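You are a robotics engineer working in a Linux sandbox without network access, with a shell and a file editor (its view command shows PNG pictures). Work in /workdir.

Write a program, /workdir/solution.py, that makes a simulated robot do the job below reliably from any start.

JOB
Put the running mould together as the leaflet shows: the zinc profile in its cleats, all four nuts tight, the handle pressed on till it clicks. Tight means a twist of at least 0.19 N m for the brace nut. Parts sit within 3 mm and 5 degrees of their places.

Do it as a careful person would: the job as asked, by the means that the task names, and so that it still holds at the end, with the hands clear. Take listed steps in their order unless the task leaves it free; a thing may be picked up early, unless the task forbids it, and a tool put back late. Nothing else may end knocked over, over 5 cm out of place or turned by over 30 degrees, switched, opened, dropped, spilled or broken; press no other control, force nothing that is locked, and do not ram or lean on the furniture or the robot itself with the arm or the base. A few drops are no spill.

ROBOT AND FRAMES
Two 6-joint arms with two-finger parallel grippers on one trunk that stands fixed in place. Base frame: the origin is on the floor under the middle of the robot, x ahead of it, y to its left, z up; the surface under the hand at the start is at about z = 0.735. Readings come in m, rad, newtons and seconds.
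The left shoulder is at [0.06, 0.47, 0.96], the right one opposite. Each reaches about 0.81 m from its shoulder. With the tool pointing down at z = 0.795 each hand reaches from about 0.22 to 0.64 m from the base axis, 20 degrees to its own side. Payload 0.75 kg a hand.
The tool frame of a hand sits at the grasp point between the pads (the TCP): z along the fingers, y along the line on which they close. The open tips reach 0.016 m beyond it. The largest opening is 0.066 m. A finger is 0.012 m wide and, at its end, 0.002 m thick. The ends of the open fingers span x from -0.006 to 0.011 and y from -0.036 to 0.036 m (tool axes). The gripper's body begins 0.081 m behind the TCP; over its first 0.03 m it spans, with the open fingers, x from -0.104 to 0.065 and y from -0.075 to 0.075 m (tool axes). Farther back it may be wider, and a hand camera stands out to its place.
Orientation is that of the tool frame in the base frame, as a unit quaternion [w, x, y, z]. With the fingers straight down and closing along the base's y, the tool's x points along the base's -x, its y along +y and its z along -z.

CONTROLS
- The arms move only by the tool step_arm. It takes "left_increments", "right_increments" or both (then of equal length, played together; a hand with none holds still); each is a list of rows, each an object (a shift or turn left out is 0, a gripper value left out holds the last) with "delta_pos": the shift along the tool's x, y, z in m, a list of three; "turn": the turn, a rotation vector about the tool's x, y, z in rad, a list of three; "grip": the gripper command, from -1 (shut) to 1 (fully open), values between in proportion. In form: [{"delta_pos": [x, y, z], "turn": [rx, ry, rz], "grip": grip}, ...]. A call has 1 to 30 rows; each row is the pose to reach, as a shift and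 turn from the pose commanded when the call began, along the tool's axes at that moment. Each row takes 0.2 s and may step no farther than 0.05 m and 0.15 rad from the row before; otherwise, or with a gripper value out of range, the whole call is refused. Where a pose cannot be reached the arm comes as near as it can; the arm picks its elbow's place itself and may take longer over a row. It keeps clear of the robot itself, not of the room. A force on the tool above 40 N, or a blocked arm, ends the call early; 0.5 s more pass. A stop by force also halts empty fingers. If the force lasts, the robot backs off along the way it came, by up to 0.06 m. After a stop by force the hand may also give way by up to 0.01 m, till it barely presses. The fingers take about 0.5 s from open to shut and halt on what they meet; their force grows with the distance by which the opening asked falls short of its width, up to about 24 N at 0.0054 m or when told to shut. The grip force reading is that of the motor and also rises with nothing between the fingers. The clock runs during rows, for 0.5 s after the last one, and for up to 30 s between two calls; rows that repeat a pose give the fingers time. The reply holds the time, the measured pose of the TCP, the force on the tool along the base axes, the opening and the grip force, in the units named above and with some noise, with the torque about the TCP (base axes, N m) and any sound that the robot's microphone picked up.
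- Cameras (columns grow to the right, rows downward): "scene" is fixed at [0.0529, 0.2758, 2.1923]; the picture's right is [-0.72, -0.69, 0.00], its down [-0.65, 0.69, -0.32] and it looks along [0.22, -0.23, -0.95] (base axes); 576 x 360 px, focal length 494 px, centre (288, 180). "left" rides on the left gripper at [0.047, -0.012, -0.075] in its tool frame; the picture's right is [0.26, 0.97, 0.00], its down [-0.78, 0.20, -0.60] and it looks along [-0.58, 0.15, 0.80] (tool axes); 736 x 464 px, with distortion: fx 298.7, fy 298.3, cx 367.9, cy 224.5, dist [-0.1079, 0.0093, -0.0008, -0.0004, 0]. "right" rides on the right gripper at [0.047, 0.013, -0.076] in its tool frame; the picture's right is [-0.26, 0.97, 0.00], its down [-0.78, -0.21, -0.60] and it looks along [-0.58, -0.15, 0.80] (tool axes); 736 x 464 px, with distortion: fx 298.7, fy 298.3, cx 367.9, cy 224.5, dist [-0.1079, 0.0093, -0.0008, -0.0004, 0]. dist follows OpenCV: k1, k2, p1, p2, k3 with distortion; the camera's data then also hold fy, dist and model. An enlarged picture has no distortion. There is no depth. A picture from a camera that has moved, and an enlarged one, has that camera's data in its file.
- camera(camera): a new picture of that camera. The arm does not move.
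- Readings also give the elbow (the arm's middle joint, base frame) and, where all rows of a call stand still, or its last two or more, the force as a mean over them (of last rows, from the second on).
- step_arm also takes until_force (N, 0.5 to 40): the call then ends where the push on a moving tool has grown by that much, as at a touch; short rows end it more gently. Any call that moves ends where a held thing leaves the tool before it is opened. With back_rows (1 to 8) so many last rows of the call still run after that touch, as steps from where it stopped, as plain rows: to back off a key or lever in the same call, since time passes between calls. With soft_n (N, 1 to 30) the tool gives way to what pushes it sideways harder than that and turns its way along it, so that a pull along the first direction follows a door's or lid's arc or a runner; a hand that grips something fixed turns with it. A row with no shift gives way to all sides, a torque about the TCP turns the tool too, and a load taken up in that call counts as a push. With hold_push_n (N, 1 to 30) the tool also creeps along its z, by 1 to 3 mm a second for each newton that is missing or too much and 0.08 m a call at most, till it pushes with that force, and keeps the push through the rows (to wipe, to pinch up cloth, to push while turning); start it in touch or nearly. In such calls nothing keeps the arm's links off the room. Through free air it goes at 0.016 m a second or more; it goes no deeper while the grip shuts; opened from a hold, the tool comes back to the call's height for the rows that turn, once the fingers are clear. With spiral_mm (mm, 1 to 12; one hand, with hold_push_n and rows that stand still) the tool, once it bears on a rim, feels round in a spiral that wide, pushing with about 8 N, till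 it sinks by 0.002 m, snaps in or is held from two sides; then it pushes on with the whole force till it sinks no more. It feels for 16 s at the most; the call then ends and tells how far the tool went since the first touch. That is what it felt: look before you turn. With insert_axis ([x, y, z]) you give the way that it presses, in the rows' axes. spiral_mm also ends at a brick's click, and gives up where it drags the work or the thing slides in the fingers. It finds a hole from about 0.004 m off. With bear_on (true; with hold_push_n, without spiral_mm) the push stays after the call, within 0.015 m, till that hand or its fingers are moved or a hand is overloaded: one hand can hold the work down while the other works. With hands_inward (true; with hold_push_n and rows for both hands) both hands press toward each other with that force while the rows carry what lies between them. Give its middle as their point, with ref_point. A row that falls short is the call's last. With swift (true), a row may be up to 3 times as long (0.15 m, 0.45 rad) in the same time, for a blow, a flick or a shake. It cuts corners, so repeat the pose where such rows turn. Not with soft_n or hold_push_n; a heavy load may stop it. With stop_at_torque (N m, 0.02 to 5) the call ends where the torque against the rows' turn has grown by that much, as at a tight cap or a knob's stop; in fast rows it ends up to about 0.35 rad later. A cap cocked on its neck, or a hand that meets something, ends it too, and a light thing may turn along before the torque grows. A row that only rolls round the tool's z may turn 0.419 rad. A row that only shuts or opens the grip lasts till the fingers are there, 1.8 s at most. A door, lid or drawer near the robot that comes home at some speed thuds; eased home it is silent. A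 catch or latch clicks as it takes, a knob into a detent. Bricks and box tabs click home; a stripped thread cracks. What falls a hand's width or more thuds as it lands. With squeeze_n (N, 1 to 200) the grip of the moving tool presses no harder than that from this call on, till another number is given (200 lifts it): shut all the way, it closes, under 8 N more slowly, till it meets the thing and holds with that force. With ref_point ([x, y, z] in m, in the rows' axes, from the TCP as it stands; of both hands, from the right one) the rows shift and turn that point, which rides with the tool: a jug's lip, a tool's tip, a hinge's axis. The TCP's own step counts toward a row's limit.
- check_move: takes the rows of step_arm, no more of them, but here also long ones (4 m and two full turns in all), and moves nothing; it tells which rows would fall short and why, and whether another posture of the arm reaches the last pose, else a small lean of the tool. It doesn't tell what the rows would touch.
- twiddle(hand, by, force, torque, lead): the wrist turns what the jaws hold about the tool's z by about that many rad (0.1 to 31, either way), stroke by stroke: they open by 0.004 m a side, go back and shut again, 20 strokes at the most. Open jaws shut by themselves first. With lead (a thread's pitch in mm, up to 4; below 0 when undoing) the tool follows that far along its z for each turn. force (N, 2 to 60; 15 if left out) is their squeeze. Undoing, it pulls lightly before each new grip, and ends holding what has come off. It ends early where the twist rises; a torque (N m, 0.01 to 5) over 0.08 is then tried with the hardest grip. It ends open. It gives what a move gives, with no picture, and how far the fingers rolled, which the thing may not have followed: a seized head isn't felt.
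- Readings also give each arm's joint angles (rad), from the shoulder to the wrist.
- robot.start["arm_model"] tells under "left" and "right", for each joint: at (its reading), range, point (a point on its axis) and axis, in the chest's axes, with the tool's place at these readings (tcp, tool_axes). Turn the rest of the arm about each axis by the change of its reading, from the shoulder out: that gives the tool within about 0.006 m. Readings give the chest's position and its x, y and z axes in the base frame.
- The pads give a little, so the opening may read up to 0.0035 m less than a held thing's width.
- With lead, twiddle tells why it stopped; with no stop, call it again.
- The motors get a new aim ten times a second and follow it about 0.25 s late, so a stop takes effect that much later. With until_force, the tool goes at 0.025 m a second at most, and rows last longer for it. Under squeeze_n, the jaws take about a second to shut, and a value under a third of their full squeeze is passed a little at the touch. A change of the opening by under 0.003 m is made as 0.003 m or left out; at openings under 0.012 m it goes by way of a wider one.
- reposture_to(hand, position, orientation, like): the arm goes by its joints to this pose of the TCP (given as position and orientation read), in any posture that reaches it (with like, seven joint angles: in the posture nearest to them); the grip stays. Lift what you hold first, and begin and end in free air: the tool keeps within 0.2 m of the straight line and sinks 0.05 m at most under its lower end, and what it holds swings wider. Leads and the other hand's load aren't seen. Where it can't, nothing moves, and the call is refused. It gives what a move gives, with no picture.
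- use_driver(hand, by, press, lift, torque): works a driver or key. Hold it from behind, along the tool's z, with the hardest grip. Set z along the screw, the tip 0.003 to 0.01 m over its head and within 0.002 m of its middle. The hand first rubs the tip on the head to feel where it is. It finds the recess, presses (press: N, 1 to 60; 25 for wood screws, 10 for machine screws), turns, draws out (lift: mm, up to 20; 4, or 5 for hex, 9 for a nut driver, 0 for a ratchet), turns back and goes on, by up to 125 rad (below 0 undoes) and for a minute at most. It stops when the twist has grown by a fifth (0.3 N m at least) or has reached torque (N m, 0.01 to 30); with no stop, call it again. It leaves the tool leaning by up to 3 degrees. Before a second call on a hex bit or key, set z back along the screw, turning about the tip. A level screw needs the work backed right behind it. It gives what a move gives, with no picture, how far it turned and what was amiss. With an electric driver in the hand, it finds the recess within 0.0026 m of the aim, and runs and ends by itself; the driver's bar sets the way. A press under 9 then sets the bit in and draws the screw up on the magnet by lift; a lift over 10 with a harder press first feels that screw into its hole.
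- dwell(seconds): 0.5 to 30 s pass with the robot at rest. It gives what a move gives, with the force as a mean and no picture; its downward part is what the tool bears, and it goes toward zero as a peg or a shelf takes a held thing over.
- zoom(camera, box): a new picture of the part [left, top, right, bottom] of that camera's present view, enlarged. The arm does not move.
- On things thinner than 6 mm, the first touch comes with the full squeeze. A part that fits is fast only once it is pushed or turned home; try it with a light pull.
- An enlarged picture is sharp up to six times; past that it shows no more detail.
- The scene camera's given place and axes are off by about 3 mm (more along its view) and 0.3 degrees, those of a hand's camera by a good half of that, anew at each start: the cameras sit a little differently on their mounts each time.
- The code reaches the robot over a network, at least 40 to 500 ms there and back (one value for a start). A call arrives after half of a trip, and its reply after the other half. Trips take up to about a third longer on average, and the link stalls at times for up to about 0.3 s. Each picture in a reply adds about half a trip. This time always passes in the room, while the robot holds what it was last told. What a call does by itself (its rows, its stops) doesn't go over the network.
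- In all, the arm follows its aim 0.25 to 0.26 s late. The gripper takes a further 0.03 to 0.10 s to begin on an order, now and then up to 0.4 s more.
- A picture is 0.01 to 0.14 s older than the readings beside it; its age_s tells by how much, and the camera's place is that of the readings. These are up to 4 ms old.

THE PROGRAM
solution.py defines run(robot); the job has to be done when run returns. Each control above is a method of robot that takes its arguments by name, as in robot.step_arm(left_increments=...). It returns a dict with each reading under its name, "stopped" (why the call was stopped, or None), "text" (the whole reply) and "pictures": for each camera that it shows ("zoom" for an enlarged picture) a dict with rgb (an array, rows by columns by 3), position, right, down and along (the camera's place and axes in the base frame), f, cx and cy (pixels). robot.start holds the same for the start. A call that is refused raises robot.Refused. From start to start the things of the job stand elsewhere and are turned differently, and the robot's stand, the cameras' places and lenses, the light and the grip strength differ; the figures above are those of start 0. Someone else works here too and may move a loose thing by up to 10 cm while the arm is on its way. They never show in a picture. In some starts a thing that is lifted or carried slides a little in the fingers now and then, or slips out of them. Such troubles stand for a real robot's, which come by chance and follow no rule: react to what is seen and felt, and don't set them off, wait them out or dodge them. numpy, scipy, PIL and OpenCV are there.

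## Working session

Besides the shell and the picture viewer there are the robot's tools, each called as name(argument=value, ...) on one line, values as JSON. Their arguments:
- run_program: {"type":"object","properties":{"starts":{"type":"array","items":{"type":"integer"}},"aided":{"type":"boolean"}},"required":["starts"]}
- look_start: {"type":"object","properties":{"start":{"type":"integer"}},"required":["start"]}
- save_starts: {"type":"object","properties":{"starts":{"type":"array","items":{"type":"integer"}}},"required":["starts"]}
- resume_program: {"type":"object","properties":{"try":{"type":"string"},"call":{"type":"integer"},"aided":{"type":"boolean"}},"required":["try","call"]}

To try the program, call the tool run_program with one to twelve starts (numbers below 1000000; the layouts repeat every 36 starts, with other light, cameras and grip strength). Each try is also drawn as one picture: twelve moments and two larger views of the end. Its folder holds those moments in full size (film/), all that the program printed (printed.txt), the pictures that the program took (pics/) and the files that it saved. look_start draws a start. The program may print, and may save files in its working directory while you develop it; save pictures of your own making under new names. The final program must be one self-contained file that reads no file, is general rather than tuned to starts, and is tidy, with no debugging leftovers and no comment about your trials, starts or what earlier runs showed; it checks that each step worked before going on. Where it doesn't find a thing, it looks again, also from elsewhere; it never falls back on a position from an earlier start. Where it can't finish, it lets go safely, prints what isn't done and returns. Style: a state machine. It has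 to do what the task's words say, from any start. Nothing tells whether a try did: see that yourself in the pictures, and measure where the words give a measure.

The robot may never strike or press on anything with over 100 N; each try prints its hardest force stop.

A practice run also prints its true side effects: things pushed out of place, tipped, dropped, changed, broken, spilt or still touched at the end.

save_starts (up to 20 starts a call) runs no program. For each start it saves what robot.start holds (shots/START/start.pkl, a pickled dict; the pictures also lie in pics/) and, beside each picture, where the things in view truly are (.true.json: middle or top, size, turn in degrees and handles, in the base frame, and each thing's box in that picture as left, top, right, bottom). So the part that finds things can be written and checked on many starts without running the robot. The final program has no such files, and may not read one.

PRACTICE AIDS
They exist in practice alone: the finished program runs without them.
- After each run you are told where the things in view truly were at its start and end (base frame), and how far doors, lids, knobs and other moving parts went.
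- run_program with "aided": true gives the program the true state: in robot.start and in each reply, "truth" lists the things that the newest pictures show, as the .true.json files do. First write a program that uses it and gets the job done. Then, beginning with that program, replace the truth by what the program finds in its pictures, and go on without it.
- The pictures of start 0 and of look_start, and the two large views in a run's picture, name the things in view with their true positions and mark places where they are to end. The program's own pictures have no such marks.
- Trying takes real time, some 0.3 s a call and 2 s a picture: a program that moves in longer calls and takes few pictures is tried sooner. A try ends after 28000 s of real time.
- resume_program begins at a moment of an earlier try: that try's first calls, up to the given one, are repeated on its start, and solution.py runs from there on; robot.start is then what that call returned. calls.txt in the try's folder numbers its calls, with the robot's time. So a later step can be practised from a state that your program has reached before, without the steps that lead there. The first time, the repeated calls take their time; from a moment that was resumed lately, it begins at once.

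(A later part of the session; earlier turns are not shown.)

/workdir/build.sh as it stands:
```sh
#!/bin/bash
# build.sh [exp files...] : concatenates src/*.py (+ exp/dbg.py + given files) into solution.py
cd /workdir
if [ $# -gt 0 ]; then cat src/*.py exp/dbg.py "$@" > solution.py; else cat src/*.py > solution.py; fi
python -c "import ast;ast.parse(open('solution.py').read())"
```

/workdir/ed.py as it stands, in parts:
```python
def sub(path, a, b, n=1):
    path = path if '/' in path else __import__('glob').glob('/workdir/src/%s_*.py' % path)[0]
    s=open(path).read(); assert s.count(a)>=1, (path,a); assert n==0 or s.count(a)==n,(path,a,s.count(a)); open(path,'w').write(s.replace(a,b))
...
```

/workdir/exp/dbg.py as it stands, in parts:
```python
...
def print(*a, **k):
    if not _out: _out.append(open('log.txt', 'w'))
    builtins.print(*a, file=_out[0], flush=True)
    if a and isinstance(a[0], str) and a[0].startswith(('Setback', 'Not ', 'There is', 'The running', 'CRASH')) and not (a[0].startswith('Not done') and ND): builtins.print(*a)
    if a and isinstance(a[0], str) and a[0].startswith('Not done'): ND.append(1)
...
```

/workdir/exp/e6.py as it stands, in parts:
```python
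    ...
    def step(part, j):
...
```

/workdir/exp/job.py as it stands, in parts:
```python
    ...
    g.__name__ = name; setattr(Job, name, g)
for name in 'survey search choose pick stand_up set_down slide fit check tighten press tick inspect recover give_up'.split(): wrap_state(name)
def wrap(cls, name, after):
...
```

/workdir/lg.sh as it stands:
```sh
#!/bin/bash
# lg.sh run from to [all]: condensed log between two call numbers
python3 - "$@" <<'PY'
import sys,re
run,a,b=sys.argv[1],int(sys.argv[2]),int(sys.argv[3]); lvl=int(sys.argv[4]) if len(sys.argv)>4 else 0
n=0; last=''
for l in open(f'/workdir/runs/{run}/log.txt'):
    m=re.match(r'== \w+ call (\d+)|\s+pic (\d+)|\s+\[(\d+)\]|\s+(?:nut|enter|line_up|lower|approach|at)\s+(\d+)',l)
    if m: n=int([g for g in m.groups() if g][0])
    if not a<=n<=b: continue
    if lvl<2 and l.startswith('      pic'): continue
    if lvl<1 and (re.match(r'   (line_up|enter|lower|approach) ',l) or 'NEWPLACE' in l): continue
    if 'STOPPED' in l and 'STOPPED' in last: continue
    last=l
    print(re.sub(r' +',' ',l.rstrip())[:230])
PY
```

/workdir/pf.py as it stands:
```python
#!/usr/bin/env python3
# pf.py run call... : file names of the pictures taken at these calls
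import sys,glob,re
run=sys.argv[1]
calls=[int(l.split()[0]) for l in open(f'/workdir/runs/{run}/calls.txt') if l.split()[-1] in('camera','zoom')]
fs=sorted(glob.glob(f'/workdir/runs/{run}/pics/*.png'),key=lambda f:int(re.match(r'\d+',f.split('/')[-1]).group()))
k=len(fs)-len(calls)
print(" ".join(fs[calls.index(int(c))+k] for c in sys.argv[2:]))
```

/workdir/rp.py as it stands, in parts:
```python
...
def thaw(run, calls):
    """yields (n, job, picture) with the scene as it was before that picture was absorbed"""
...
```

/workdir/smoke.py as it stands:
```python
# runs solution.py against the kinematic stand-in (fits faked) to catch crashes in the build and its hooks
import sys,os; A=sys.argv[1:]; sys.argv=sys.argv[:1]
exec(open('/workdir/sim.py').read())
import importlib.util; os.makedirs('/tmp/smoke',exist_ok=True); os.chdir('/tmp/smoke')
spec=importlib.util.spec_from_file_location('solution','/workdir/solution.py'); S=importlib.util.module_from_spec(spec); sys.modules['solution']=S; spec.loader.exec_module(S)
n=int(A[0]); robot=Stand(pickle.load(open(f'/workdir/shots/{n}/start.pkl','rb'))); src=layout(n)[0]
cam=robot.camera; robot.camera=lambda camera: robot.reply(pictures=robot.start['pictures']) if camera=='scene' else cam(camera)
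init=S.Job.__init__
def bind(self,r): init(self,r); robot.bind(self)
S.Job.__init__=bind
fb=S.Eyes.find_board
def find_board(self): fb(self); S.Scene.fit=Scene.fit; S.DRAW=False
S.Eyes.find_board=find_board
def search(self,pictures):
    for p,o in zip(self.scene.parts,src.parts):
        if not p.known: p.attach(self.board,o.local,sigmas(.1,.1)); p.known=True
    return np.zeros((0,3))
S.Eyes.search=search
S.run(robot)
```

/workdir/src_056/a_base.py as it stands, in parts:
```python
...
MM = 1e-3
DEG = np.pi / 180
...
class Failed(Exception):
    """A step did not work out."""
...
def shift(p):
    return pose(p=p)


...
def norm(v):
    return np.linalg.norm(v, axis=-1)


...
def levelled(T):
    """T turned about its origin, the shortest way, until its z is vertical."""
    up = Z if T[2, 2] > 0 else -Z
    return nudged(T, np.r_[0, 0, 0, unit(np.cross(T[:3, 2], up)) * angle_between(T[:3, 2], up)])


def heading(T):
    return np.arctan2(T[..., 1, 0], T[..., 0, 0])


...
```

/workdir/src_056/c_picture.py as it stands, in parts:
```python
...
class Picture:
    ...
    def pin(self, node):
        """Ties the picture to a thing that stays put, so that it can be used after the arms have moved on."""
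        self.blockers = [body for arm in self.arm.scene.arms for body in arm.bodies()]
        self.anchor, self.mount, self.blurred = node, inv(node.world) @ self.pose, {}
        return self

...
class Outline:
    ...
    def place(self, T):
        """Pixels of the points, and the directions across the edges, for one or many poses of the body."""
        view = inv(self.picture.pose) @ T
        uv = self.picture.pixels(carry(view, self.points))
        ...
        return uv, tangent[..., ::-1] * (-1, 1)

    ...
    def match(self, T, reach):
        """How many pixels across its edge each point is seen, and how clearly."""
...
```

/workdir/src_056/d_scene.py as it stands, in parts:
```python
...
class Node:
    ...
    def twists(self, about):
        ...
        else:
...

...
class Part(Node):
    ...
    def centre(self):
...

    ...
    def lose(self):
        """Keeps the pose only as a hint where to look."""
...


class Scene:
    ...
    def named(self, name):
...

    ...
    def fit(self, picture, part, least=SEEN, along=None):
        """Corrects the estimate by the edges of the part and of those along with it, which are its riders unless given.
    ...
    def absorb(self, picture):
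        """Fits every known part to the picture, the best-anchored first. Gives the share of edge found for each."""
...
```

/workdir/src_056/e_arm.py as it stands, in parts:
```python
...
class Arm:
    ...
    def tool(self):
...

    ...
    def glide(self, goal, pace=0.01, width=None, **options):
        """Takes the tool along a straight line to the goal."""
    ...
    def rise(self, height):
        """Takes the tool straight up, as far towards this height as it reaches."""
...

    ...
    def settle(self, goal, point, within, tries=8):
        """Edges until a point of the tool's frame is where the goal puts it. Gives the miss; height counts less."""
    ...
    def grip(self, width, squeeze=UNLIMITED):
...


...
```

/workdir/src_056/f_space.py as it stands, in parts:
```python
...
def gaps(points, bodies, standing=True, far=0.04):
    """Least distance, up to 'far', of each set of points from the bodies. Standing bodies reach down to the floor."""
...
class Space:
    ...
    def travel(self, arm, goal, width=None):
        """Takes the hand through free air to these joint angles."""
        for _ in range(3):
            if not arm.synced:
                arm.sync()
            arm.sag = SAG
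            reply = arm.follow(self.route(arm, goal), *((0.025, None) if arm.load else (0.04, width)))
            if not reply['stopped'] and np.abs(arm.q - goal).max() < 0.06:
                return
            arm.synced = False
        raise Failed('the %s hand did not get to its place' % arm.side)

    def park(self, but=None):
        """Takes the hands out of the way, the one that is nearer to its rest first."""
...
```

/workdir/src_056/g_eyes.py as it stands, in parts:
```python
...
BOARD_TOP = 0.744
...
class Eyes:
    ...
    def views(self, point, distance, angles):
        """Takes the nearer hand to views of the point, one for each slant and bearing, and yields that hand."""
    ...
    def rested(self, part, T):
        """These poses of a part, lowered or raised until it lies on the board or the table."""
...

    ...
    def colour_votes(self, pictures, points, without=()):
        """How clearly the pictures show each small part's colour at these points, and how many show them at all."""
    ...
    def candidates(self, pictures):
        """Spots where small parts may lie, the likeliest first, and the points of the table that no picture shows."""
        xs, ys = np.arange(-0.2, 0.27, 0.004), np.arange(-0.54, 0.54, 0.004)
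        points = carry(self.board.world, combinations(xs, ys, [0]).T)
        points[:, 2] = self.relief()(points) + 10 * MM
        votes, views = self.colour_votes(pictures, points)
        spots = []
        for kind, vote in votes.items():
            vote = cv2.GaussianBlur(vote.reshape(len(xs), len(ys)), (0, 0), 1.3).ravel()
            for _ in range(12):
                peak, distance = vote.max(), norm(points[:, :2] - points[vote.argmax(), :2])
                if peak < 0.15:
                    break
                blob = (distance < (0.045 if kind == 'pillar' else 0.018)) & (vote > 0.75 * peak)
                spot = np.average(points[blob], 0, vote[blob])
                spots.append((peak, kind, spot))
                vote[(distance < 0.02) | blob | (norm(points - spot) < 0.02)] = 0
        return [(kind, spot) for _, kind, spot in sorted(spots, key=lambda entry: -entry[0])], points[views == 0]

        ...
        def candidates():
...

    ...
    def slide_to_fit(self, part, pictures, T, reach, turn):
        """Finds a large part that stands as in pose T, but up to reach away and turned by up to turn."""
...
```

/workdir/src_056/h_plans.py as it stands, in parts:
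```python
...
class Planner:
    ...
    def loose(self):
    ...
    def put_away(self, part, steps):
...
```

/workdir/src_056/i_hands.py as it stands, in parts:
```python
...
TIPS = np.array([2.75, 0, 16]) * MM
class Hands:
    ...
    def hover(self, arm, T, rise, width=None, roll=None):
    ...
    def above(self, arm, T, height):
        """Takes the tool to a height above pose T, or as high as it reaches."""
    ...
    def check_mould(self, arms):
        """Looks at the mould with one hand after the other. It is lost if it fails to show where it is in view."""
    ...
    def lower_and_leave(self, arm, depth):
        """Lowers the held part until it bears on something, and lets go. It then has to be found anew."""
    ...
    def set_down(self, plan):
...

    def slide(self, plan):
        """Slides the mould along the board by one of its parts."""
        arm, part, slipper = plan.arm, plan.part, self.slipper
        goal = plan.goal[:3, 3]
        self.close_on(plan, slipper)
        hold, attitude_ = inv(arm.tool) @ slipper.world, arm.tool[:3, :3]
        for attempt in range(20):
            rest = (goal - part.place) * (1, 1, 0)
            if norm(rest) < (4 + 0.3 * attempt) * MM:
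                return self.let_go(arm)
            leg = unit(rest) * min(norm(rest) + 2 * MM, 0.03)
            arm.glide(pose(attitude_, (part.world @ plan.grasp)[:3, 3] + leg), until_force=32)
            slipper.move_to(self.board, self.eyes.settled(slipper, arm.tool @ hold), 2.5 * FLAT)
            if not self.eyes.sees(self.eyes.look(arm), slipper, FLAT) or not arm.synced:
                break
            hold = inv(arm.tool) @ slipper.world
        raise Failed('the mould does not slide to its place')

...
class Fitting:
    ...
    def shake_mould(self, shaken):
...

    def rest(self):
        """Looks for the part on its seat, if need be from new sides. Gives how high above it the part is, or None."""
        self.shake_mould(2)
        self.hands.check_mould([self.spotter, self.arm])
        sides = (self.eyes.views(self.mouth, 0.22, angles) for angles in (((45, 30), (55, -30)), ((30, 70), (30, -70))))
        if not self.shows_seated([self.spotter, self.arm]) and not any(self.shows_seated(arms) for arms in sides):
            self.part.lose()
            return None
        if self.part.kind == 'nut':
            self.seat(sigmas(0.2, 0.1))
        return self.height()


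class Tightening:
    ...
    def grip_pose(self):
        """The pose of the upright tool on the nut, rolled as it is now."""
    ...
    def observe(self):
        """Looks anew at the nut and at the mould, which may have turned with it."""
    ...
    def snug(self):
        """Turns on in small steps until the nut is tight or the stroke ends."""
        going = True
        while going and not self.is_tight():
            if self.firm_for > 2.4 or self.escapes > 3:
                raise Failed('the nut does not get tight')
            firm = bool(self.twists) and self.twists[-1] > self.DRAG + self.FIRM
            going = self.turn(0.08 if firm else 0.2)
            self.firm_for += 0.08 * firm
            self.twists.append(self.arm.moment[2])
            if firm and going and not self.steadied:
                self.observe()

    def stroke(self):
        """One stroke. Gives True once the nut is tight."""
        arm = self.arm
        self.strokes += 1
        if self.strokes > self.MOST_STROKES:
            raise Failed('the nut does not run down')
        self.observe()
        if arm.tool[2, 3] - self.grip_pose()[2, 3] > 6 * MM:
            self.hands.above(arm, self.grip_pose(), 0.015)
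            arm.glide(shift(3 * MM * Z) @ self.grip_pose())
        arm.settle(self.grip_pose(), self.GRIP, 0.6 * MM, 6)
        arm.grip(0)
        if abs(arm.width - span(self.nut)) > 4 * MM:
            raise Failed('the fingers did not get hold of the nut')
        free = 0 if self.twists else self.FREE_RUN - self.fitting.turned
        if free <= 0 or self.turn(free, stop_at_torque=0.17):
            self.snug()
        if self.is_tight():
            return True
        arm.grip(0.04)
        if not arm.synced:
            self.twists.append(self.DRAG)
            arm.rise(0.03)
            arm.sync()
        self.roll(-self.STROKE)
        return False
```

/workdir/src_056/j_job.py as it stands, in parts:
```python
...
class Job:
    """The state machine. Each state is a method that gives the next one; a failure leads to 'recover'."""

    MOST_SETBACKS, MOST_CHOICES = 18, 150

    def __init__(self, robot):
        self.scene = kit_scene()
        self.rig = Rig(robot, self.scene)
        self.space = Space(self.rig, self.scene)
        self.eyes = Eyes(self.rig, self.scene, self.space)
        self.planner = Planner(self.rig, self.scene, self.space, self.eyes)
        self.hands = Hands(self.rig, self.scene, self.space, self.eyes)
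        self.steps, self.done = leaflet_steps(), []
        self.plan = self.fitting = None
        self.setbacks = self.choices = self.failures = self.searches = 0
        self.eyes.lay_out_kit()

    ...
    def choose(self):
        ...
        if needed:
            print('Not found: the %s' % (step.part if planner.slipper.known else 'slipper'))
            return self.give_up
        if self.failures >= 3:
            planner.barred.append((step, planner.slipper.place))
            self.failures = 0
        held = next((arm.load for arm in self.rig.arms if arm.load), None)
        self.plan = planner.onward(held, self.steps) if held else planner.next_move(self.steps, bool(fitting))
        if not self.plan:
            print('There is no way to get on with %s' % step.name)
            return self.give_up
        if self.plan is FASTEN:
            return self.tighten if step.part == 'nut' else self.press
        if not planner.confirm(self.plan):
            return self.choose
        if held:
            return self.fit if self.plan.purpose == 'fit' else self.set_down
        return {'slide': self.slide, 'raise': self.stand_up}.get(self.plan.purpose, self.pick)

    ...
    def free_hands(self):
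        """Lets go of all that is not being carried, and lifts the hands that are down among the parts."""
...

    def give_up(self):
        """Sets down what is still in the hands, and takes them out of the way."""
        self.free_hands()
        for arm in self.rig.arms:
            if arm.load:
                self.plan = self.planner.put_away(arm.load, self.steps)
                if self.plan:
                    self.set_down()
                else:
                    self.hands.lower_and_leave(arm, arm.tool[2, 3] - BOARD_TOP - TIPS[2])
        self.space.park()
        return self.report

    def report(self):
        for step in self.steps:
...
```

View /tmp/m.png

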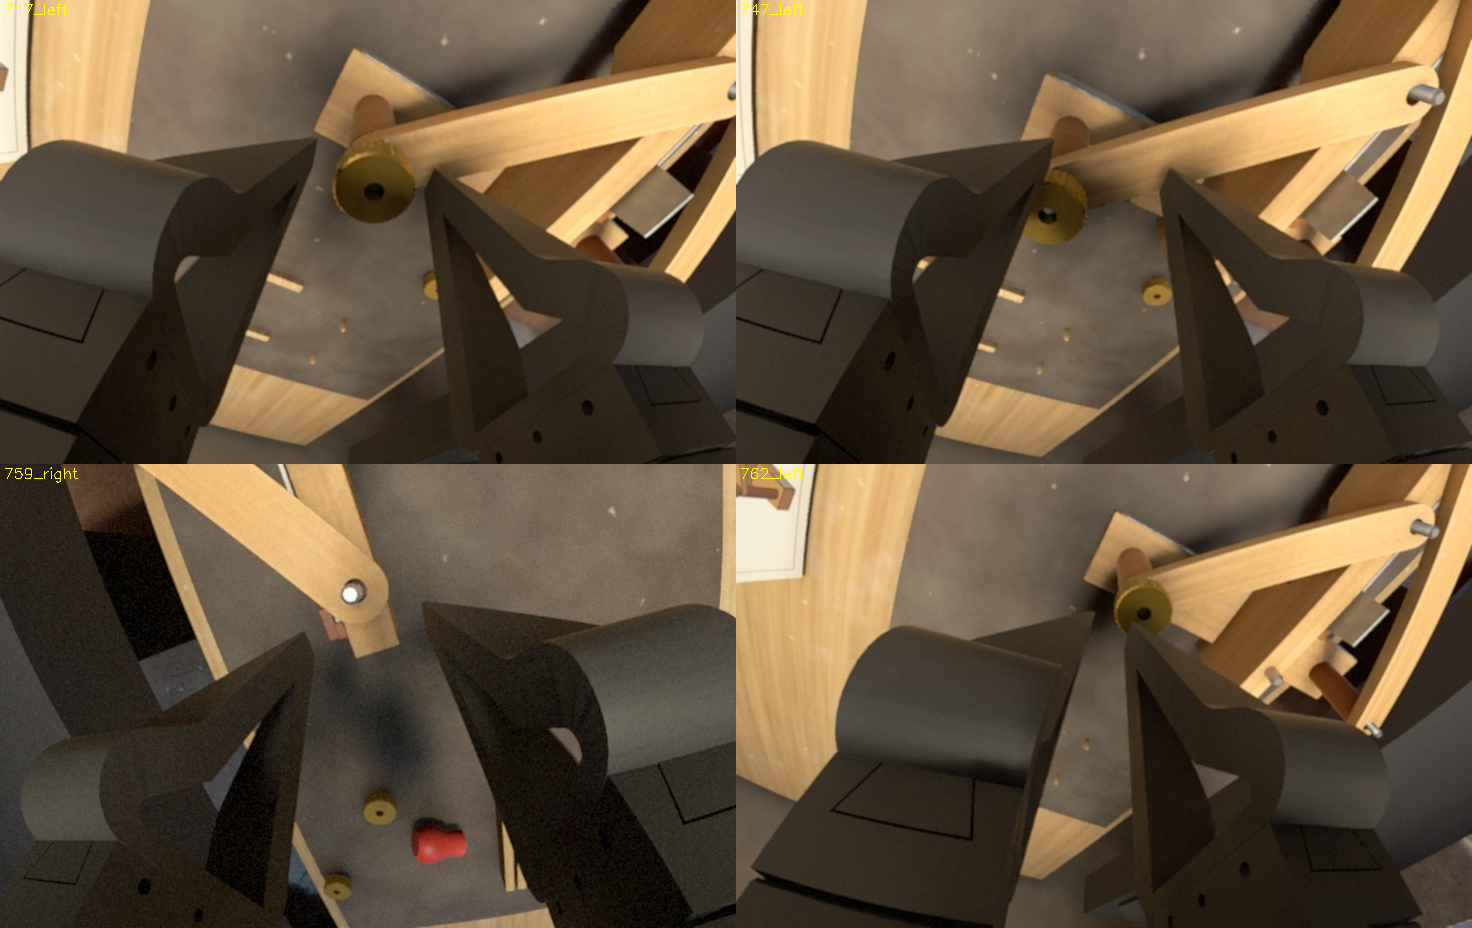

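```bash
cd /workdir && cat src/d_scene.py | sed -n 1,110p; grep -n "SEEN\|SURE" src/a_base.py src/c_picture.py src/d_scene.py; cat ed.py
```

```text
# ---------------------------------------------------------------- the estimate of the scene

SEEN, SURE = 0.45, 0.58  # shares of a part's edges that have to be found: to follow it, and to vouch for it


def twist_block(T, axes, about):
    """The nudge at the point 'about' that follows from a nudge of T along the given axes."""
    return np.block([[axes, np.cross(axes.T, about - T[:3, 3]).T], [np.zeros((3, 3)), axes]])


class Node:
    """A frame whose pose in its parent's frame is uncertain."""

    def __init__(self, scene, parent, local, spread):
        self.scene, self.span = scene, scene.enrol(self, 6)
        self.attach(parent, local, spread)

    def attach(self, parent, local, spread):
        self.parent, self.local = parent, local
        self.scene.fade(self.span, 0, spread)

    def loosen(self, spread, pivot=None):
        """Allows for a chance shift, and a chance turn about the pivot (in the parent's frame)."""
        root = twist_block(self.local if pivot is None else shift(pivot), np.eye(3), self.local[:3, 3]) * spread
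        self.scene.covariance[self.span, self.span] += root @ root.T

    @property
    def world(self):
        return self.local if self.parent is None else self.parent.world @ self.local

    @property
    def place(self):
        return self.world[:3, 3]

    def twists(self, about):
        if self.parent is None:
            matrix, axes = np.zeros((6, len(self.scene.covariance))), np.eye(3)
        else:
            matrix, axes = self.parent.twists(about), self.parent.world[:3, :3]
        matrix[:, self.span] = twist_block(self.world, axes, about)
        return matrix

    def correct(self, x):
        self.local = nudged(self.local, x)


class Part(Node):
    """A thing on the table. Round parts have their axis along z."""

    def __init__(self, scene, name, kind, solids):
        super().__init__(scene, None, pose(), np.zeros(6))
        self.name, self.kind, self.solids = name, kind, solids
        self.round = kind in ('pillar', 'nut', 'handle')
        self.corners = np.concatenate([solid.corners for solid in solids if not solid.backdrop])
        self.middle = (self.corners.min(0) + self.corners.max(0)) / 2
        self.radius = norm(self.corners - self.middle).max()
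        self.known, self.askew, self.step, self.ferried, self.fumbled = False, False, None, 0, 0

    @property
    def centre(self):
        return carry(self.world, self.middle)

    @property
    def body(self):
        return self.solids, self.world

    @property
    def held(self):
        return any(self.parent is arm.hand for arm in self.scene.arms)

    @property
    def riders(self):
        """The parts that are fitted onto this one, or onto those."""
        direct = [part for part in self.scene.parts if part.known and part.parent is self and self.kind != 'board']
        return direct + [rider for part in direct for rider in part.riders]

    def move_to(self, parent, T, spread):
        self.attach(parent, inv(parent.world) @ T, spread)
        self.known, self.askew = True, False

    def lose(self):
        """Keeps the pose only as a hint where to look."""
        self.attach(None, self.world, np.zeros(6))
        self.known, self.ferried = False, 0


class Scene:
    """All uncertain frames and their joint covariance."""

    def __init__(self):
        self.members, self.parts, self.arms = [], [], []
        self.covariance = np.zeros((0, 0))
        self.random = np.random.default_rng(0)

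    def enrol(self, member, size):
        self.members.append(member)
        self.covariance = np.pad(self.covariance, (0, size))
        return slice(len(self.covariance) - size, len(self.covariance))

    def add(self, name, kind, solids):
        self.parts.append(Part(self, name, kind, solids))
        return self.parts[-1]

    def named(self, name):
        return next(part for part in self.parts if part.name == name)

    def fade(self, span, kept, spread):
        self.covariance[span] *= kept
        self.covariance[:, span] *= kept
src/d_scene.py:4:SEEN, SURE = 0.45, 0.58  # shares of a part's edges that have to be found: to follow it, and to vouch for it
src/d_scene.py:140:    def fit(self, picture, part, least=SEEN, along=None):
src/d_scene.py:209:                if part.riders and (shares[part] or 0) >= SEEN:
def sub(path, a, b, n=1):
    path = path if '/' in path else __import__('glob').glob('/workdir/src/%s_*.py' % path)[0]
    s=open(path).read(); assert s.count(a)>=1, (path,a); assert n==0 or s.count(a)==n,(path,a,s.count(a)); open(path,'w').write(s.replace(a,b))
def between(path, a, z, b):
    """replaces from the start of a up to the start of z"""
    path = path if '/' in path else __import__('glob').glob('/workdir/src/%s_*.py' % path)[0]
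    s=open(path).read(); assert s.count(a)==1,(path,a,s.count(a)); i=s.index(a); j=s.index(z,i+1) if z else len(s); open(path,'w').write(s[:i]+b+s[j:])
```

```bash
cd /workdir && python - <<'E'
import glob,re,collections
low=[];n=0
for f in sorted(glob.glob('runs/0[45]*_start*/log.txt')):
    if int(f[5:8])<48: continue
    st=''
    for l in open(f):
        m=re.match(r'== (\w+) call',l)
        if m: st=m.group(1)
        m=re.match(r'\s+pic\s+(\d+) (\w) f298 .*slip:([\d.]+)',l)
        if m and st in('check','press','inspect'):
            n+=1
            if float(m.group(3))<0.6: low.append((f[5:-8],st,m.group(1),m.group(2),m.group(3)))
print(n,len(low))
for x in low: print(*x)
E
sed -n 125,212p src/d_scene.py
```

```text
1460 24
048_start144 check 188 r 0.23
048_start145 check 155 r 0.47
048_start147 check 229 r 0.59
048_start152 check 151 r 0.55
048_start156 check 284 r 0.52
048_start174 check 181 r 0.23
054_start180 check 166 r 0.56
054_start188 check 159 r 0.57
054_start192 check 253 r 0.58
054_start193 check 226 r 0.56
056_start220 check 708 r 0.57
056_start220 check 709 r 0.52
056_start220 check 711 l 0.23
056_start220 check 715 l 0.14
056_start220 check 718 l 0.22
056_start220 check 721 l 0.16
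056_start220 check 724 l 0.15
056_start223 check 216 r 0.57
056_start225 check 191 r 0.59
056_start230 check 227 r 0.59
056_start233 check 391 r 0.59
056_start236 check 213 r 0.57
056_start237 check 1320 l 0.59
056_start238 check 261 r 0.57

    def bodies(self, picture, without=()):
        """All that may show in the picture."""
        parts = [part.body for part in self.parts if part.known and part not in without]
        return parts + [TRUNK] + (picture.blockers or [body for arm in self.arms for body in arm.bodies()])

    def outline(self, picture, parts, most=260):
        return Outline(picture, [part.body for part in parts], self.bodies(picture, parts), most)

    def doubt(self, node, base, about):
        """Root of the covariance of the node's pose against the base's, and the gain that maps it to all states."""
        relative = node.twists(about) - base.twists(about)
        root = np.linalg.cholesky(relative @ self.covariance @ relative.T + 1e-12 * np.eye(6))
        return root, np.linalg.solve(root, relative @ self.covariance).T

    def fit(self, picture, part, least=SEEN, along=None):
        """Corrects the estimate by the edges of the part and of those along with it, which are its riders unless given.

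        The edges of a group count less, as it has some play. Gives the share of them found, or None if out of view.
        """
        parts = [part] + (part.riders if along is None else along)
        outline = self.outline(picture, parts)
        play = (0.15 if len(parts) == 1 else 1.5 if part.kind == 'board' else 0.3) * MM
        if len(outline) < 12:
            return None
        root, gain = self.doubt(part, picture.anchor, part.place)
        u = self.search(outline, part.world, root)
        self.correct(gain @ u)
        share, information = 0.0, None
        for attempt, reach in enumerate((5, 3, 3)):
            if attempt == 1 or (attempt == 0 and norm(outline.slopes(part.world) @ root @ u) > 2 * len(outline) ** 0.5):
                outline = self.outline(picture, parts)
            if len(outline) < 12:
                share = None
                break
            step, information, share = self.refine(outline, part.world, root, u, reach, play)
            self.correct(gain @ step)
            u = u + step
        if share is None or share < least or norm(u) > 7:
            self.correct(-gain @ u)
            return share and min(share, least / 2)
        self.covariance -= gain @ (np.eye(6) - np.linalg.inv(information)) @ gain.T
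        return share

    def search(self, outline, T, root):
        """The best-scoring correction, in standard deviations, from ever narrower random trials."""
        slopes = outline.slopes(T) @ root
        mean, cloud = np.zeros(6), np.eye(6) * 1.5
        for _ in range(9):
            width = np.sqrt(np.mean(np.sum((slopes @ cloud) ** 2, 1)))
            if width < 1.5:
                break
            trials = mean + self.random.standard_normal((400, 6)) @ cloud.T
            trials[0] = mean
            scores = outline.scores(nudged(T, trials @ root.T), np.clip(width / 3, 1.5, 12))
            best = trials[np.argsort(0.002 * np.sum(trials ** 2, 1) - scores)[:24]]
            weights = np.linspace(1, 0.05, len(best)) ** 2
            mean = np.average(best, 0, weights)
            cloud = np.linalg.cholesky(1.2 * np.cov(best.T, aweights=weights) + 0.05 * cloud @ cloud.T)
        return mean

    @staticmethod
    def refine(outline, T, root, u, reach, play):
        """A robust least-squares step from u, the information that it rests on, and the share of edge that agrees."""
        found, clear = outline.match(T, reach)
        slopes = outline.slopes(T)
        noise = np.hypot(0.3, play * norm(slopes[:, :3]))
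        slopes, step = slopes @ root, np.zeros(6)
        for width in np.linspace(reach / 2, 0, 7):
            agreeing = clear / (1 + ((found - slopes @ step) / np.maximum(width, 2.5 * noise)) ** 2) ** 2
            weights = agreeing / noise ** 2 / max(2, agreeing.sum() / 20)
            information = np.eye(6) + (slopes.T * weights) @ slopes
            step = np.linalg.solve(information, (slopes.T * weights) @ found - u)
        return step, information, np.mean(clear * (np.abs(found - slopes @ step) < np.maximum(1.2, 3 * noise)))

    def absorb(self, picture):
        """Fits every known part to the picture, the best-anchored first. Gives the share of edge found for each."""
        eye, shares = picture.pose[:3, 3], {}
        parts = [part for part in self.parts if part.known]
        parts.sort(key=lambda part: -part.radius / norm(part.centre - eye))
        riders = [rider for part in parts for rider in part.riders]
        for part in sorted(parts, key=lambda part: (part.kind != 'board', not part.riders)):
            if part not in riders:
                shares[part] = self.fit(picture, part)
                if part.riders and (shares[part] or 0) >= SEEN:
                    for member in (other for other in parts if other is part or other in part.riders):
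                        shares.setdefault(member, self.fit(picture, member, along=[]))
        return shares
```

```bash
cd /workdir && python - <<'E'
from ed import *
# side views make sure of the mould first
sub('i', '''    def rest(self):
        """Looks for the part on its seat, if need be from new sides. Gives how high above it the part is, or None."""
        self.shake_mould(2)
        self.hands.check_mould([self.spotter, self.arm])
        sides = (self.eyes.views(self.mouth, 0.22, angles) for angles in (((45, 30), (55, -30)), ((30, 70), (30, -70))))
''', '''    def second_looks(self, angles):
        """Yields a hand at each of these views of the seat, after making sure that it is not the mould that moved."""
        for arm in self.eyes.views(self.mouth, 0.22, angles):
            self.hands.check_mould([arm])
            yield arm

    def rest(self):
        """Looks for the part on its seat, if need be from new sides. Gives how high above it the part is, or None."""
        self.shake_mould(2)
        self.hands.check_mould([self.spotter, self.arm])
        sides = map(self.second_looks, (((45, 30), (55, -30)), ((30, 70), (30, -70))))
''')
# lift before re-centring on the nut
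sub('i', '''        self.observe()
        if arm.tool[2, 3] - self.grip_pose()[2, 3] > 6 * MM:
            self.hands.above(arm, self.grip_pose(), 0.015)
            arm.glide(shift(3 * MM * Z) @ self.grip_pose())
        arm.settle(self.grip_pose(), self.GRIP, 0.6 * MM, 6)
        arm.grip(0)
''', '''        self.centre()
        arm.grip(0)
''')
sub('i', '''    def stroke(self):
        """One stroke. Gives True once the nut is tight."""
        arm = self.arm
''', '''    def centre(self):
        """Brings the open fingers round the nut; from above, if they are not near their place."""
        arm = self.arm
        self.observe()
        miss = arm.tool[:3, 3] - self.grip_pose()[:3, 3]
        if miss[2] < 0.015 and norm(miss[:2]) > 5 * MM:
            arm.rise(0.03)
            self.observe()
        if arm.tool[2, 3] - self.grip_pose()[2, 3] > 6 * MM:
            self.hands.above(arm, self.grip_pose(), 0.015)
            arm.glide(shift(3 * MM * Z) @ self.grip_pose())
        arm.settle(self.grip_pose(), self.GRIP, 0.6 * MM, 6)

    def stroke(self):
        """One stroke. Gives True once the nut is tight."""
        arm, escapes = self.arm, self.escapes
''')
sub('i', '''        if not arm.synced:
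            self.twists.append(self.DRAG)
''', '''        if not arm.synced or self.escapes > escapes:
            self.twists.append(self.DRAG)
''')
# setting down by feel
sub('i', '''    def slide(self, plan):
        """Slides the mould along''', '''    def set_down_by_feel(self, plan):
        """For a part that has sagged in the fingers: it comes straight again as the tool goes down as planned."""
        T = plan.goal @ plan.grasp
        self.hover(plan.arm, T, 0.06)
        self.above(plan.arm, T, 0.035)
        self.lower_and_leave(plan.arm, plan.arm.tool[2, 3] - T[2, 3] + MM)

    def slide(self, plan):
        """Slides the mould along''')
sub('j', '''        if not self.plan:
            raise Failed('the %s sits badly in the fingers' % plan.part.name)
        return self.fit if plan.purpose == 'fit' else self.set_down
''', '''        if self.plan:
            return self.fit if plan.purpose == 'fit' else self.set_down
        if plan.part is not self.planner.slipper:
            raise Failed('the %s sits badly in the fingers' % plan.part.name)
        self.hands.set_down_by_feel(plan)
        self.searches = 0
        return self.choose
''')
sub('j', '''        if not self.plan:
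            print('There is no way to get on with %s' % step.name)
            return self.give_up
''', '''        if not self.plan:
            return self.rethink
''')
sub('j', '''    def give_up(self):
        """Sets down what is still in the hands, and takes them out of the way."""
        self.free_hands()
        for arm in self.rig.arms:
            if arm.load:
                self.plan = self.planner.put_away(arm.load, self.steps)
                if self.plan:
                    self.set_down()
                else:
                    self.hands.lower_and_leave(arm, arm.tool[2, 3] - BOARD_TOP - TIPS[2])
        self.space.park()
''', '''    def empty_hands(self):
        """Sets down what is in the hands: on a free spot, or else straight below."""
        self.free_hands()
        for arm in self.rig.arms:
            if arm.load:
                self.plan = self.planner.put_away(arm.load, self.steps)
                if self.plan:
                    self.set_down()
                else:
                    self.hands.lower_and_leave(arm, arm.tool[2, 3] - BOARD_TOP - TIPS[2])

    def rethink(self):
        """For a dead end: empties the hands, looks anew for the parts that are due, and plans afresh."""
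        print('There is no way to get on with %s' % self.steps[0].name)
        self.dead_ends += 1
        if self.dead_ends > self.MOST_DEAD_ENDS:
            return self.give_up
        self.empty_hands()
        for part in self.planner.loose():
            if part.round and part.name == self.steps[0].part:
                part.lose()
        self.planner.barred.clear()
        self.failures = self.searches = 0
        return self.choose

    def give_up(self):
        self.empty_hands()
        self.space.park()
''')
sub('j', "MOST_SETBACKS, MOST_CHOICES = 18, 150", "MOST_SETBACKS, MOST_DEAD_ENDS, MOST_CHOICES = 18, 3, 150")
sub('j', "self.setbacks = self.choices = self.failures = self.searches = 0", "self.setbacks = self.dead_ends = self.choices = self.failures = self.searches = 0")
# the drawings on the leaflet are no parts
sub('g', '''        votes, views = self.colour_votes(pictures, points)
        spots = []
        for kind, vote in votes.items():
            vote = cv2.GaussianBlur(vote.reshape(len(xs), len(ys)), (0, 0), 1.3).ravel()
''', '''        votes, views = self.colour_votes(pictures, points)
        leaflet, spots = self.scene.named('leaflet'), []
        drawn = leaflet.known & (gaps(points[:, None], [leaflet.body]) < 0.015)  # parts show there, but in print
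        for kind, vote in votes.items():
            vote = cv2.GaussianBlur(np.where(drawn, 0, vote).reshape(len(xs), len(ys)), (0, 0), 1.3).ravel()
''')
sub('/workdir/exp/job.py', "tick inspect recover give_up'", "tick inspect recover rethink give_up'")
E
grep -n "def leaflet_shape" -A12 src/b_shapes.py; ./lg.sh 056_start245 0 3000 | grep -v "^ nut\|snug" | tail -60 | cut -c1-170; grep -n "restore" -A22 exp/dbg.py | sed -n 1,60p
```

```text
123:def leaflet_shape():
124-    return [Solid([(x + t, y, z) for x, z in ((0, 0), (140, 262)) for t in (0, 4) for y in (-210, 210)], 'paper')]
125-
126-
127-def finger_shape(side):
128-    """One finger, with its pad on the plane y = 0 of the tool's frame."""
129-    pieces = [[(-3.5, 17, 0, 3), (9, 17, 0, 3), (-17, -58, 2, 21), (-15, -64, 2, 21), (24, -44, 1.5, 21),
130-               (0, -25, 1, 18)],
131-              [(23, -42, 1.5, 23), (30, -49, 1.5, 23), (32, -56, 1.5, 23), (26, -66, 1.5, 23), (-14, -64, 2, 23)],
132-              [(x, z, 2.5, 24) for x in (-14, 25) for z in (-62, -95)]]
133-    return [Solid([(x, side * y, z) for x, z, *ys in piece for y in ys], 'black', True) for piece in pieces]
134-
135-
== check call 889 t 1593 cpu 216
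 rest True [-0. -0. 6.3] turn [ 0. 0. -0.]
== choose call 894 t 1593 cpu 218
== tighten call 894 t 1593 cpu 218
 upright left hold w26 slant 22 cost 5.5
 grip 908 w 25.6 tips [ 419.6 -110.4 792. ] f [-4.7 -3.5 2.9]
 closed start 908 40.3 25.6
 [999] UNSETTLED stroke left 1.6 f [-3. 4.4 0.1] lag [ 0.9 -20.5 3.5 -0.2 -7.1 -3.3]
== tick call 1026 t 1839 cpu 224
Done: a tight nut on the near stud
== choose call 1026 t 1839 cpu 224
 PLAN fit nut by right cost 0.5 from [ 404.1 -258.8 744.3] tilt 0 to [426.8 -45.8 844.9] slants 7 8 w 38.5
== pick call 1026 t 1839 cpu 225
 grip 1036 w 25.9 tips [ 403.4 -258.9 751.1] f [3.1 2.3 5.7]
 closed pick 1036 37.4 25.9
 PLAN fit nut by right cost 0.2 from [ 402.4 -257.8 792.1] tilt 2 to [427.2 -45.4 844.9] slants 8 9 w 25.9
== fit call 1038 t 1865 cpu 227
== check call 1069 t 1913 cpu 234
 rest True [-0. -0. 6.3] turn [ 0. -0. 0.]
== choose call 1074 t 1913 cpu 236
== tighten call 1074 t 1913 cpu 236
 upright right hold w18 slant 45 cost 1.7
 grip 1087 w 17.3 tips [425.8 81.2 807. ] f [-1.7 0.7 4.1]
 closed start 1087 17.3 38.9
 [1173] UNSETTLED stroke right 2.3 f [-5.2 -6.2 0. ] lag [ -3.6 -25.6 14.9 -2.8 -15.5 1.6]
== tick call 1216 t 2170 cpu 246
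Done: a tight nut on the middle stud
== choose call 1216 t 2170 cpu 246
 PLAN slide stock by left cost 0.1 from [423. 53.6 744.4] tilt 0 to [422.9 96.6 744.6] slants 0 0 w 30.6
== slide call 1216 t 2170 cpu 246
 grip 1229 w 17.3 tips [423.6 79.6 810.6] f [ 4.6 -5.1 -1.2]
 closed slide 1229 17.3 37.4
== choose call 1235 t 2206 cpu 248
 PLAN slide stock by left cost 0.0 from [421.9 94.7 744.5] tilt 0 to [421.8 126.5 744.5] slants 0 0 w 30.2
== slide call 1235 t 2206 cpu 248
 grip 1245 w 17.6 tips [422.9 120.4 809.1] f [-5. 5. 0.5]
 closed slide 1245 17.6 37.4
== choose call 1251 t 2233 cpu 250
 PLAN slide stock by left cost 1.5 from [421.2 124.8 744.5] tilt 0 to [421.6 -68.6 744.6] slants 22 22 w 30.2
== slide call 1251 t 2233 cpu 250
 grip 1263 w 17.3 tips [423.4 148. 811.1] f [-5.5 4.3 1.8]
 closed slide 1263 17.3 37.4
== choose call 1289 t 2294 cpu 257
 PLAN ferry handle by right cost 2.3 from [ 447.5 -281.2 755.3] tilt 81 to [ 386.8 -417.9 745.8] slants 36 36 w 37.4
== pick call 1289 t 2294 cpu 258
 grip 1302 w 29.5 tips [ 430.1 -305.5 753.6] f [-3.8 0.5 2.2]
 closed pick 1302 30.2 29.5
 PLAN ferry handle by right cost 1.0 from [ 444.6 -280.4 804.3] tilt 81 to [ 386.8 -417.9 745.8] slants 36 36 w 29.5
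== set_down call 1304 t 2323 cpu 260
== choose call 1315 t 2343 cpu 260
 PLAN slide stock by right cost 0.4 from [427.7 -65.1 744.4] tilt 0 to [427.8 -98.7 744.5] slants 8 8 w 42.1
== slide call 1315 t 2343 cpu 261
 grip 1327 w 17.3 tips [429.1 -38.8 808.2] f [2.7 1.9 2.9]
 closed slide 1327 30.2 17.3
== choose call 1333 t 2379 cpu 263
There is no way to get on with a tight nut on the end stud
== give_up call 1333 t 2379 cpu 263
Not done: a tight nut on the end stud
Not done: the handle pressed on its peg
END call 1337 t 2389 cpu 263 mem 301
82:def restore(robot, path):
83-    class U(pickle.Unpickler):
84-        def persistent_load(s, name):
85-            if name == 'Plan':
86-                class Q(tuple):
87-                    def __new__(c, *a): return Plan(*a) if len(a) == len(Plan._fields) else None
88-                return Q
89-            return globals()[name]
90-    job = U(open(path, 'rb')).load(); job.rig.robot = robot
91-    job.planner.holding = {}; job.planner.__dict__.setdefault('shunned', []); job.__dict__.setdefault('choices', 0); job.rig.__dict__.setdefault('clicks', 0)
92-    for k, v in vars(Hands(job.rig, job.scene, job.space, job.eyes)).items(): job.hands.__dict__.setdefault(k, v)
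93-    for p in job.scene.parts: p.__dict__.setdefault("fumbled", 0); p.__dict__.setdefault("askew", False)
94-    for f in job.done + [job.fitting]:
95-        if f: f.__dict__.setdefault("doubts", 0)
96-    for a in job.rig.arms: a.squeeze = UNLIMITED; a.view.__dict__.setdefault('to_known', None)
97-    fresh = {s.name: s for s in leaflet_steps()}
98-    for s in job.steps: s.__dict__.update(fresh[s.name].__dict__)
99-    return job
```

```bash
cd /workdir && sed -i 's/job.__dict__.setdefault(.choices., 0);/job.__dict__.setdefault("choices", 0); job.__dict__.setdefault("dead_ends", 0);/' exp/dbg.py && ./lg.sh 056_start220 726 760 2 | cut -c1-150 | head -30; ./lg.sh 056_start245 520 640 2 | cut -c1-150 | grep -v "^ nut \|snug" | tail -70
```

```text
== choose call 727 t 924 cpu 168
== search call 727 t 924 cpu 168
 pic 729 l f298 boar:0.93 slip:0.23 leaf:1.00 hand:0.71 nut:0.89
 pic 731 l f298 boar:0.99 slip:0.16 leaf:1.00
 pic 733 l f298 boar:1.00 slip:0.15 leaf:1.00 nut:0.94
 pic 735 l f298 boar:1.00 leaf:0.86
 pic 738 l f298 boar:0.97 leaf:0.23
 pic 741 l f298 boar:1.00 leaf:0.97
 pic 744 l f298 boar:0.99 leaf:0.23
 pic 747 l f298 boar:0.99 leaf:0.92
 pic 750 l f298 boar:0.97 leaf:1.00 hand:0.78
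 pic 753 l f298 boar:1.00 leaf:0.84
 pic 756 l f298 boar:0.97 leaf:1.00 hand:0.77
 pic 759 l f298 boar:1.00 leaf:1.00
 line_up 572 [-0.1 0.8 27.6 -0.3 1.1 28.3] turn [ 0.2 0.5 -0.1] q3 1.01 f [ 0.7 -0.4 3.3]
 pic 577 r f609 boar:0.92 slip:0.92 stoc:0.88 long:1.00 zinc:0.97 pill:1.00 leaf:0.93 shor:0.94 nut:0.23
 pic 578 l f298 boar:0.95 slip:0.93 stoc:0.84 long:1.00 pill:1.00 shor:0.57 leaf:0.85
 line_up 578 [-0.1 -0.3 24.3 0. -0.4 25.3] turn [0.3 0.8 0. ] q3 1.01 f [-6.9 6.4 -0.4]
 pic 580 r f609 boar:0.96 slip:0.92 stoc:0.88 long:1.00 zinc:0.98 pill:1.00 leaf:0.93 shor:0.95 nut:0.23
 pic 581 l f298 boar:0.94 slip:0.95 stoc:0.87 long:1.00 shor:1.00 leaf:0.85
 enter 581 [ 0.3 -1. 22.9 -0.1 -0.6 20.9] turn [ 1.3 0.2 -0.2] q3 1.00 f [-10.6 8.4 -0.6]
 pic 583 r f609 boar:0.97 slip:0.93 stoc:0.87 long:1.00 zinc:0.99 pill:1.00 leaf:0.93 shor:0.95 nut:0.23
 pic 584 l f298 boar:0.95 slip:0.93 stoc:0.82 long:0.99 pill:1.00 shor:0.98 leaf:0.86
 enter 584 [ 1.6 -0.4 19.9 2.1 -0.9 20.9] turn [0.2 0.8 0.3] q3 1.00 f [-1.7 1.1 0.9]
 pic 586 r f609 boar:0.97 slip:0.92 stoc:0.86 long:1.00 zinc:0.99 pill:1.00 leaf:0.93 shor:0.94 nut:0.23
 pic 587 l f298 boar:0.94 slip:0.94 stoc:0.81 long:0.99 pill:1.00 shor:0.99 leaf:0.85
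 enter 587 [ 0.9 -0.7 19. 0.3 -0.2 18.9] turn [ 0.9 0.8 -0.3] q3 1.00 f [-5.3 5.1 0.3]
 pic 589 r f609 boar:0.97 slip:0.93 stoc:0.90 long:1.00 zinc:0.99 pill:1.00 leaf:0.94 shor:0.97 nut:0.22
 pic 590 l f298 boar:0.95 slip:0.93 stoc:0.83 long:0.99 pill:1.00 shor:1.00 leaf:0.83
 enter 590 [ 0.6 -0.1 16.2 0.1 0.4 16.2] turn [ 0.9 0.9 -0.3] q3 1.01 f [ 3.6 -4.5 1.6]
 pic 592 r f606 boar:0.94 slip:0.93 stoc:0.90 long:1.00 zinc:0.99 pill:1.00 leaf:0.97 shor:0.83 nut:0.23 nut:0.83
 pic 593 l f298 boar:0.98 slip:0.95 stoc:0.82 long:0.94 shor:1.00 leaf:0.84
 lower 593 [ 0.8 0.3 0.6 1.1 -0. 0.3] turn [ 0. -0.2 0.2] q3 1.07 f [ 12.3 -10. -1.1]
== check call 595 t 1081 cpu 173
 pic 596 r f298 boar:0.97 slip:0.85 stoc:0.80 long:1.00 zinc:0.97 shor:0.93 pill:0.85 leaf:1.00 nut:0.17 nut:0.89
 pic 597 r f298 boar:0.96 slip:0.73 stoc:0.76 long:1.00 zinc:0.97 pill:0.47 leaf:1.00 nut:0.18 nut:0.91
 pic 598 r f617 boar:0.97 slip:0.79 stoc:0.82 long:1.00 zinc:0.99 pill:0.23 leaf:0.93 nut:0.23
 pic 599 l f298 boar:0.97 slip:0.84 stoc:0.77 long:1.00 zinc:0.70 pill:1.00 leaf:0.79
 pic 600 l f266 boar:0.95 slip:0.82 stoc:0.78 long:1.00 zinc:0.62 pill:0.23 pill:1.00 leaf:0.84
 rest True [ 0.1 0.3 0. 0.8 -0.3 0.5] turn [0.3 0.6 0.4]
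== tick call 600 t 1081 cpu 175
Done: the short brace on its studs
== choose call 600 t 1081 cpu 175
 PLAN fit nut by left cost 0.4 from [336.6 353.2 744.2] tilt 0 to [522.3 168.5 844.9] slants 0 0 w 34.6
== pick call 600 t 1081 cpu 177
 pic 604 l f298 boar:0.95 slip:0.96 long:0.98 pill:1.00 nut:0.02
 pic 605 l f1141 boar:1.00 nut:0.04
 at 605 check_lying:2135 < close_on:2157 < g:2946 < pick:2180 < pick:2662
Setback in pick: the nut is not where it was
== recover call 605 t 1098 cpu 179
== choose call 608 t 1107 cpu 179
== search call 608 t 1107 cpu 179
 pic 610 l f298 boar:0.96 slip:0.91 stoc:0.83 long:0.98 shor:1.00 zinc:0.84 pill:0.94 leaf:1.00
 pic 612 l f298 boar:0.90 slip:0.88 stoc:0.83 long:0.94 shor:0.95 zinc:0.82 pill:1.00 leaf:0.97 nut:0.23
 pic 614 l f298 boar:0.99 slip:0.88 stoc:0.76 shor:0.90 pill:1.00 leaf:1.00
 pic 616 l f298 boar:1.00 slip:0.94 stoc:0.89 long:0.95 zinc:0.58 pill:0.98 leaf:1.00
 pic 619 l f298 boar:0.99 slip:0.87 stoc:0.85 long:0.98 shor:0.87 zinc:0.72 pill:1.00 leaf:0.92 nut:0.23
 board [502.8 11.3 748.6] tilt 0
 leaflet [813.9 70.3 868.5] tilt 0
 slipper [422.3 166.7 797.2] tilt 0
 stock [418.4 96.9 797.5] tilt 0
 zinc [411.9 67.5 800.4] tilt 0
 long brace [373.2 86.7 834. ] tilt 0
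 short brace [473.1 117.3 833.9] tilt 0
 pillar [522.6 167.1 798.4] tilt 0
 pillar [322.3 164.9 798.5] tilt 0
 handle [ 437.2 -298.4 758.6] tilt 81
== choose call 620 t 1132 cpu 183
 PLAN fit nut by left cost 0.4 from [341.2 271. 744.1] tilt 0 to [522.3 168.1 845. ] slants 0 0 w 58.3
== pick call 620 t 1132 cpu 184
 pic 623 l f298 boar:1.00 slip:0.97 stoc:0.95 zinc:0.96 nut:0.83
 pic 625 l f298 boar:0.98 slip:1.00 stoc:0.99 nut:0.79
 grip 628 w 25.9 tips [340.9 271.6 750.5] f [-3.1 0.7 4.4]
 closed pick 628 25.9 27.0
 pic 630 l f298 boar:0.97 slip:0.99 stoc:0.97 long:1.00 zinc:0.90 nut:0.86
 PLAN fit nut by left cost 0.3 from [343.8 271.1 793.6] tilt 2 to [522.3 168.1 845. ] slants 0 2 w 25.9
== fit call 630 t 1154 cpu 186
 pic 634 r f298 boar:0.98 slip:0.81 stoc:0.92 shor:0.74 pill:1.00 leaf:0.99 nut:0.92 nut:0.23
 pic 635 r f1638 boar:0.82 slip:0.96 shor:0.95 pill:1.00 nut:0.81
 pic 636 l f298 boar:0.99 slip:0.92 shor:0.88 leaf:1.00 nut:0.82
 approach 636 [ 0.5 1.4 38.9] turn [ 0.1 -0.8 0. ] q3 0.90 f [-9.2 6.1 -1.7]
 pic 638 r f1613 boar:0.87 slip:0.90 shor:0.87 pill:1.00 nut:0.73
 pic 639 l f298 boar:0.95 slip:0.91 shor:0.86 pill:0.84 leaf:1.00 nut:0.89
 line_up 639 [-0.1 1. 17.4] turn [0.5 0.4 0.1] q3 0.93 f [ 2.1 -2.7 2.5]
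```

```bash
cd /workdir && ./build.sh exp/job.py && (OMP_NUM_THREADS=1 timeout 200 python smoke.py 0 | tail -15); awk 'length>120' src/*.py
```

```text
The running mould is together.
```

```bash
cd /workdir && cat > /tmp/t2.py <<'E'
from rp import *
np.set_printoptions(precision=1, suppress=True)
def pics(run, calls):
    out = []
    for n, job, p in thaw(run, calls):
        job.scene.absorb(p); out.append(p.pin(job.eyes.board))
    return job, out
t = time.time()
job, P = pics('056_start245', (610, 612, 614))
print([(k, s / MM) for k, s in job.eyes.candidates(P)[0]], time.time() - t)
print([(p.known, p.centre / MM) for p in job.scene.parts if p.kind == 'nut'])
job, P = pics('056_start220', (729, 731, 733))
s = job.planner.slipper; print(s.place / MM, heading(s.world) / DEG, [r.name for r in s.riders]); s.lose()
job.eyes.slide_to_fit(s, P, job.eyes.rested(s, levelled(s.world)), .12, 30 * DEG)
print(s.known, s.place / MM, heading(s.world) / DEG, [job.scene.fit(p, s) for p in P], time.time() - t)
E
OMP_NUM_THREADS=1 PYTHONPATH=.:$PYTHONPATH python /tmp/t2.py
```

```text
[('nut', array([343.1, 269.5, 754. ])), ('nut', array([397.1, 286. , 754. ])), ('nut', array([374. ,  87.3, 849. ])), ('nut', array([355.6, 114.6, 848.9])), ('nut', array([388.9,  61.7, 849. ])), ('nut', array([340. , 136.8, 848.9])), ('nut', array([686.6, 183.9, 747.7])), ('nut', array([686.6, 212.4, 747.9])), ('nut', array([713.6, 200. , 745.1])), ('nut', array([711.7, 169.4, 745.1])), ('nut', array([707.7, 115.2, 745.1])), ('nut', array([710.7, 226.5, 745.1])), ('pillar', array([410.1, 168.4, 772. ])), ('pillar', array([409.3, 203.2, 754. ]))] 1.118035078048706
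[(True, array([ 504.5, -399.1,  752.2])), (True, array([ 404.2, -258.6,  752.3])), (False, array([336.7, 353.2, 752.2])), (True, array([775.1,  59. , 833. ]))]
[342.1  87.8 744.9] 0.7156201696301336 ['stock', 'long brace', 'short brace', 'pillar', 'pillar', 'zinc']
True [331.7  88.2 744.3] 5.4232252045127085 [np.float64(0.680198442011933), np.float64(0.825979465769623), np.float64(0.7271417182185895)] 12.0977463722229
```

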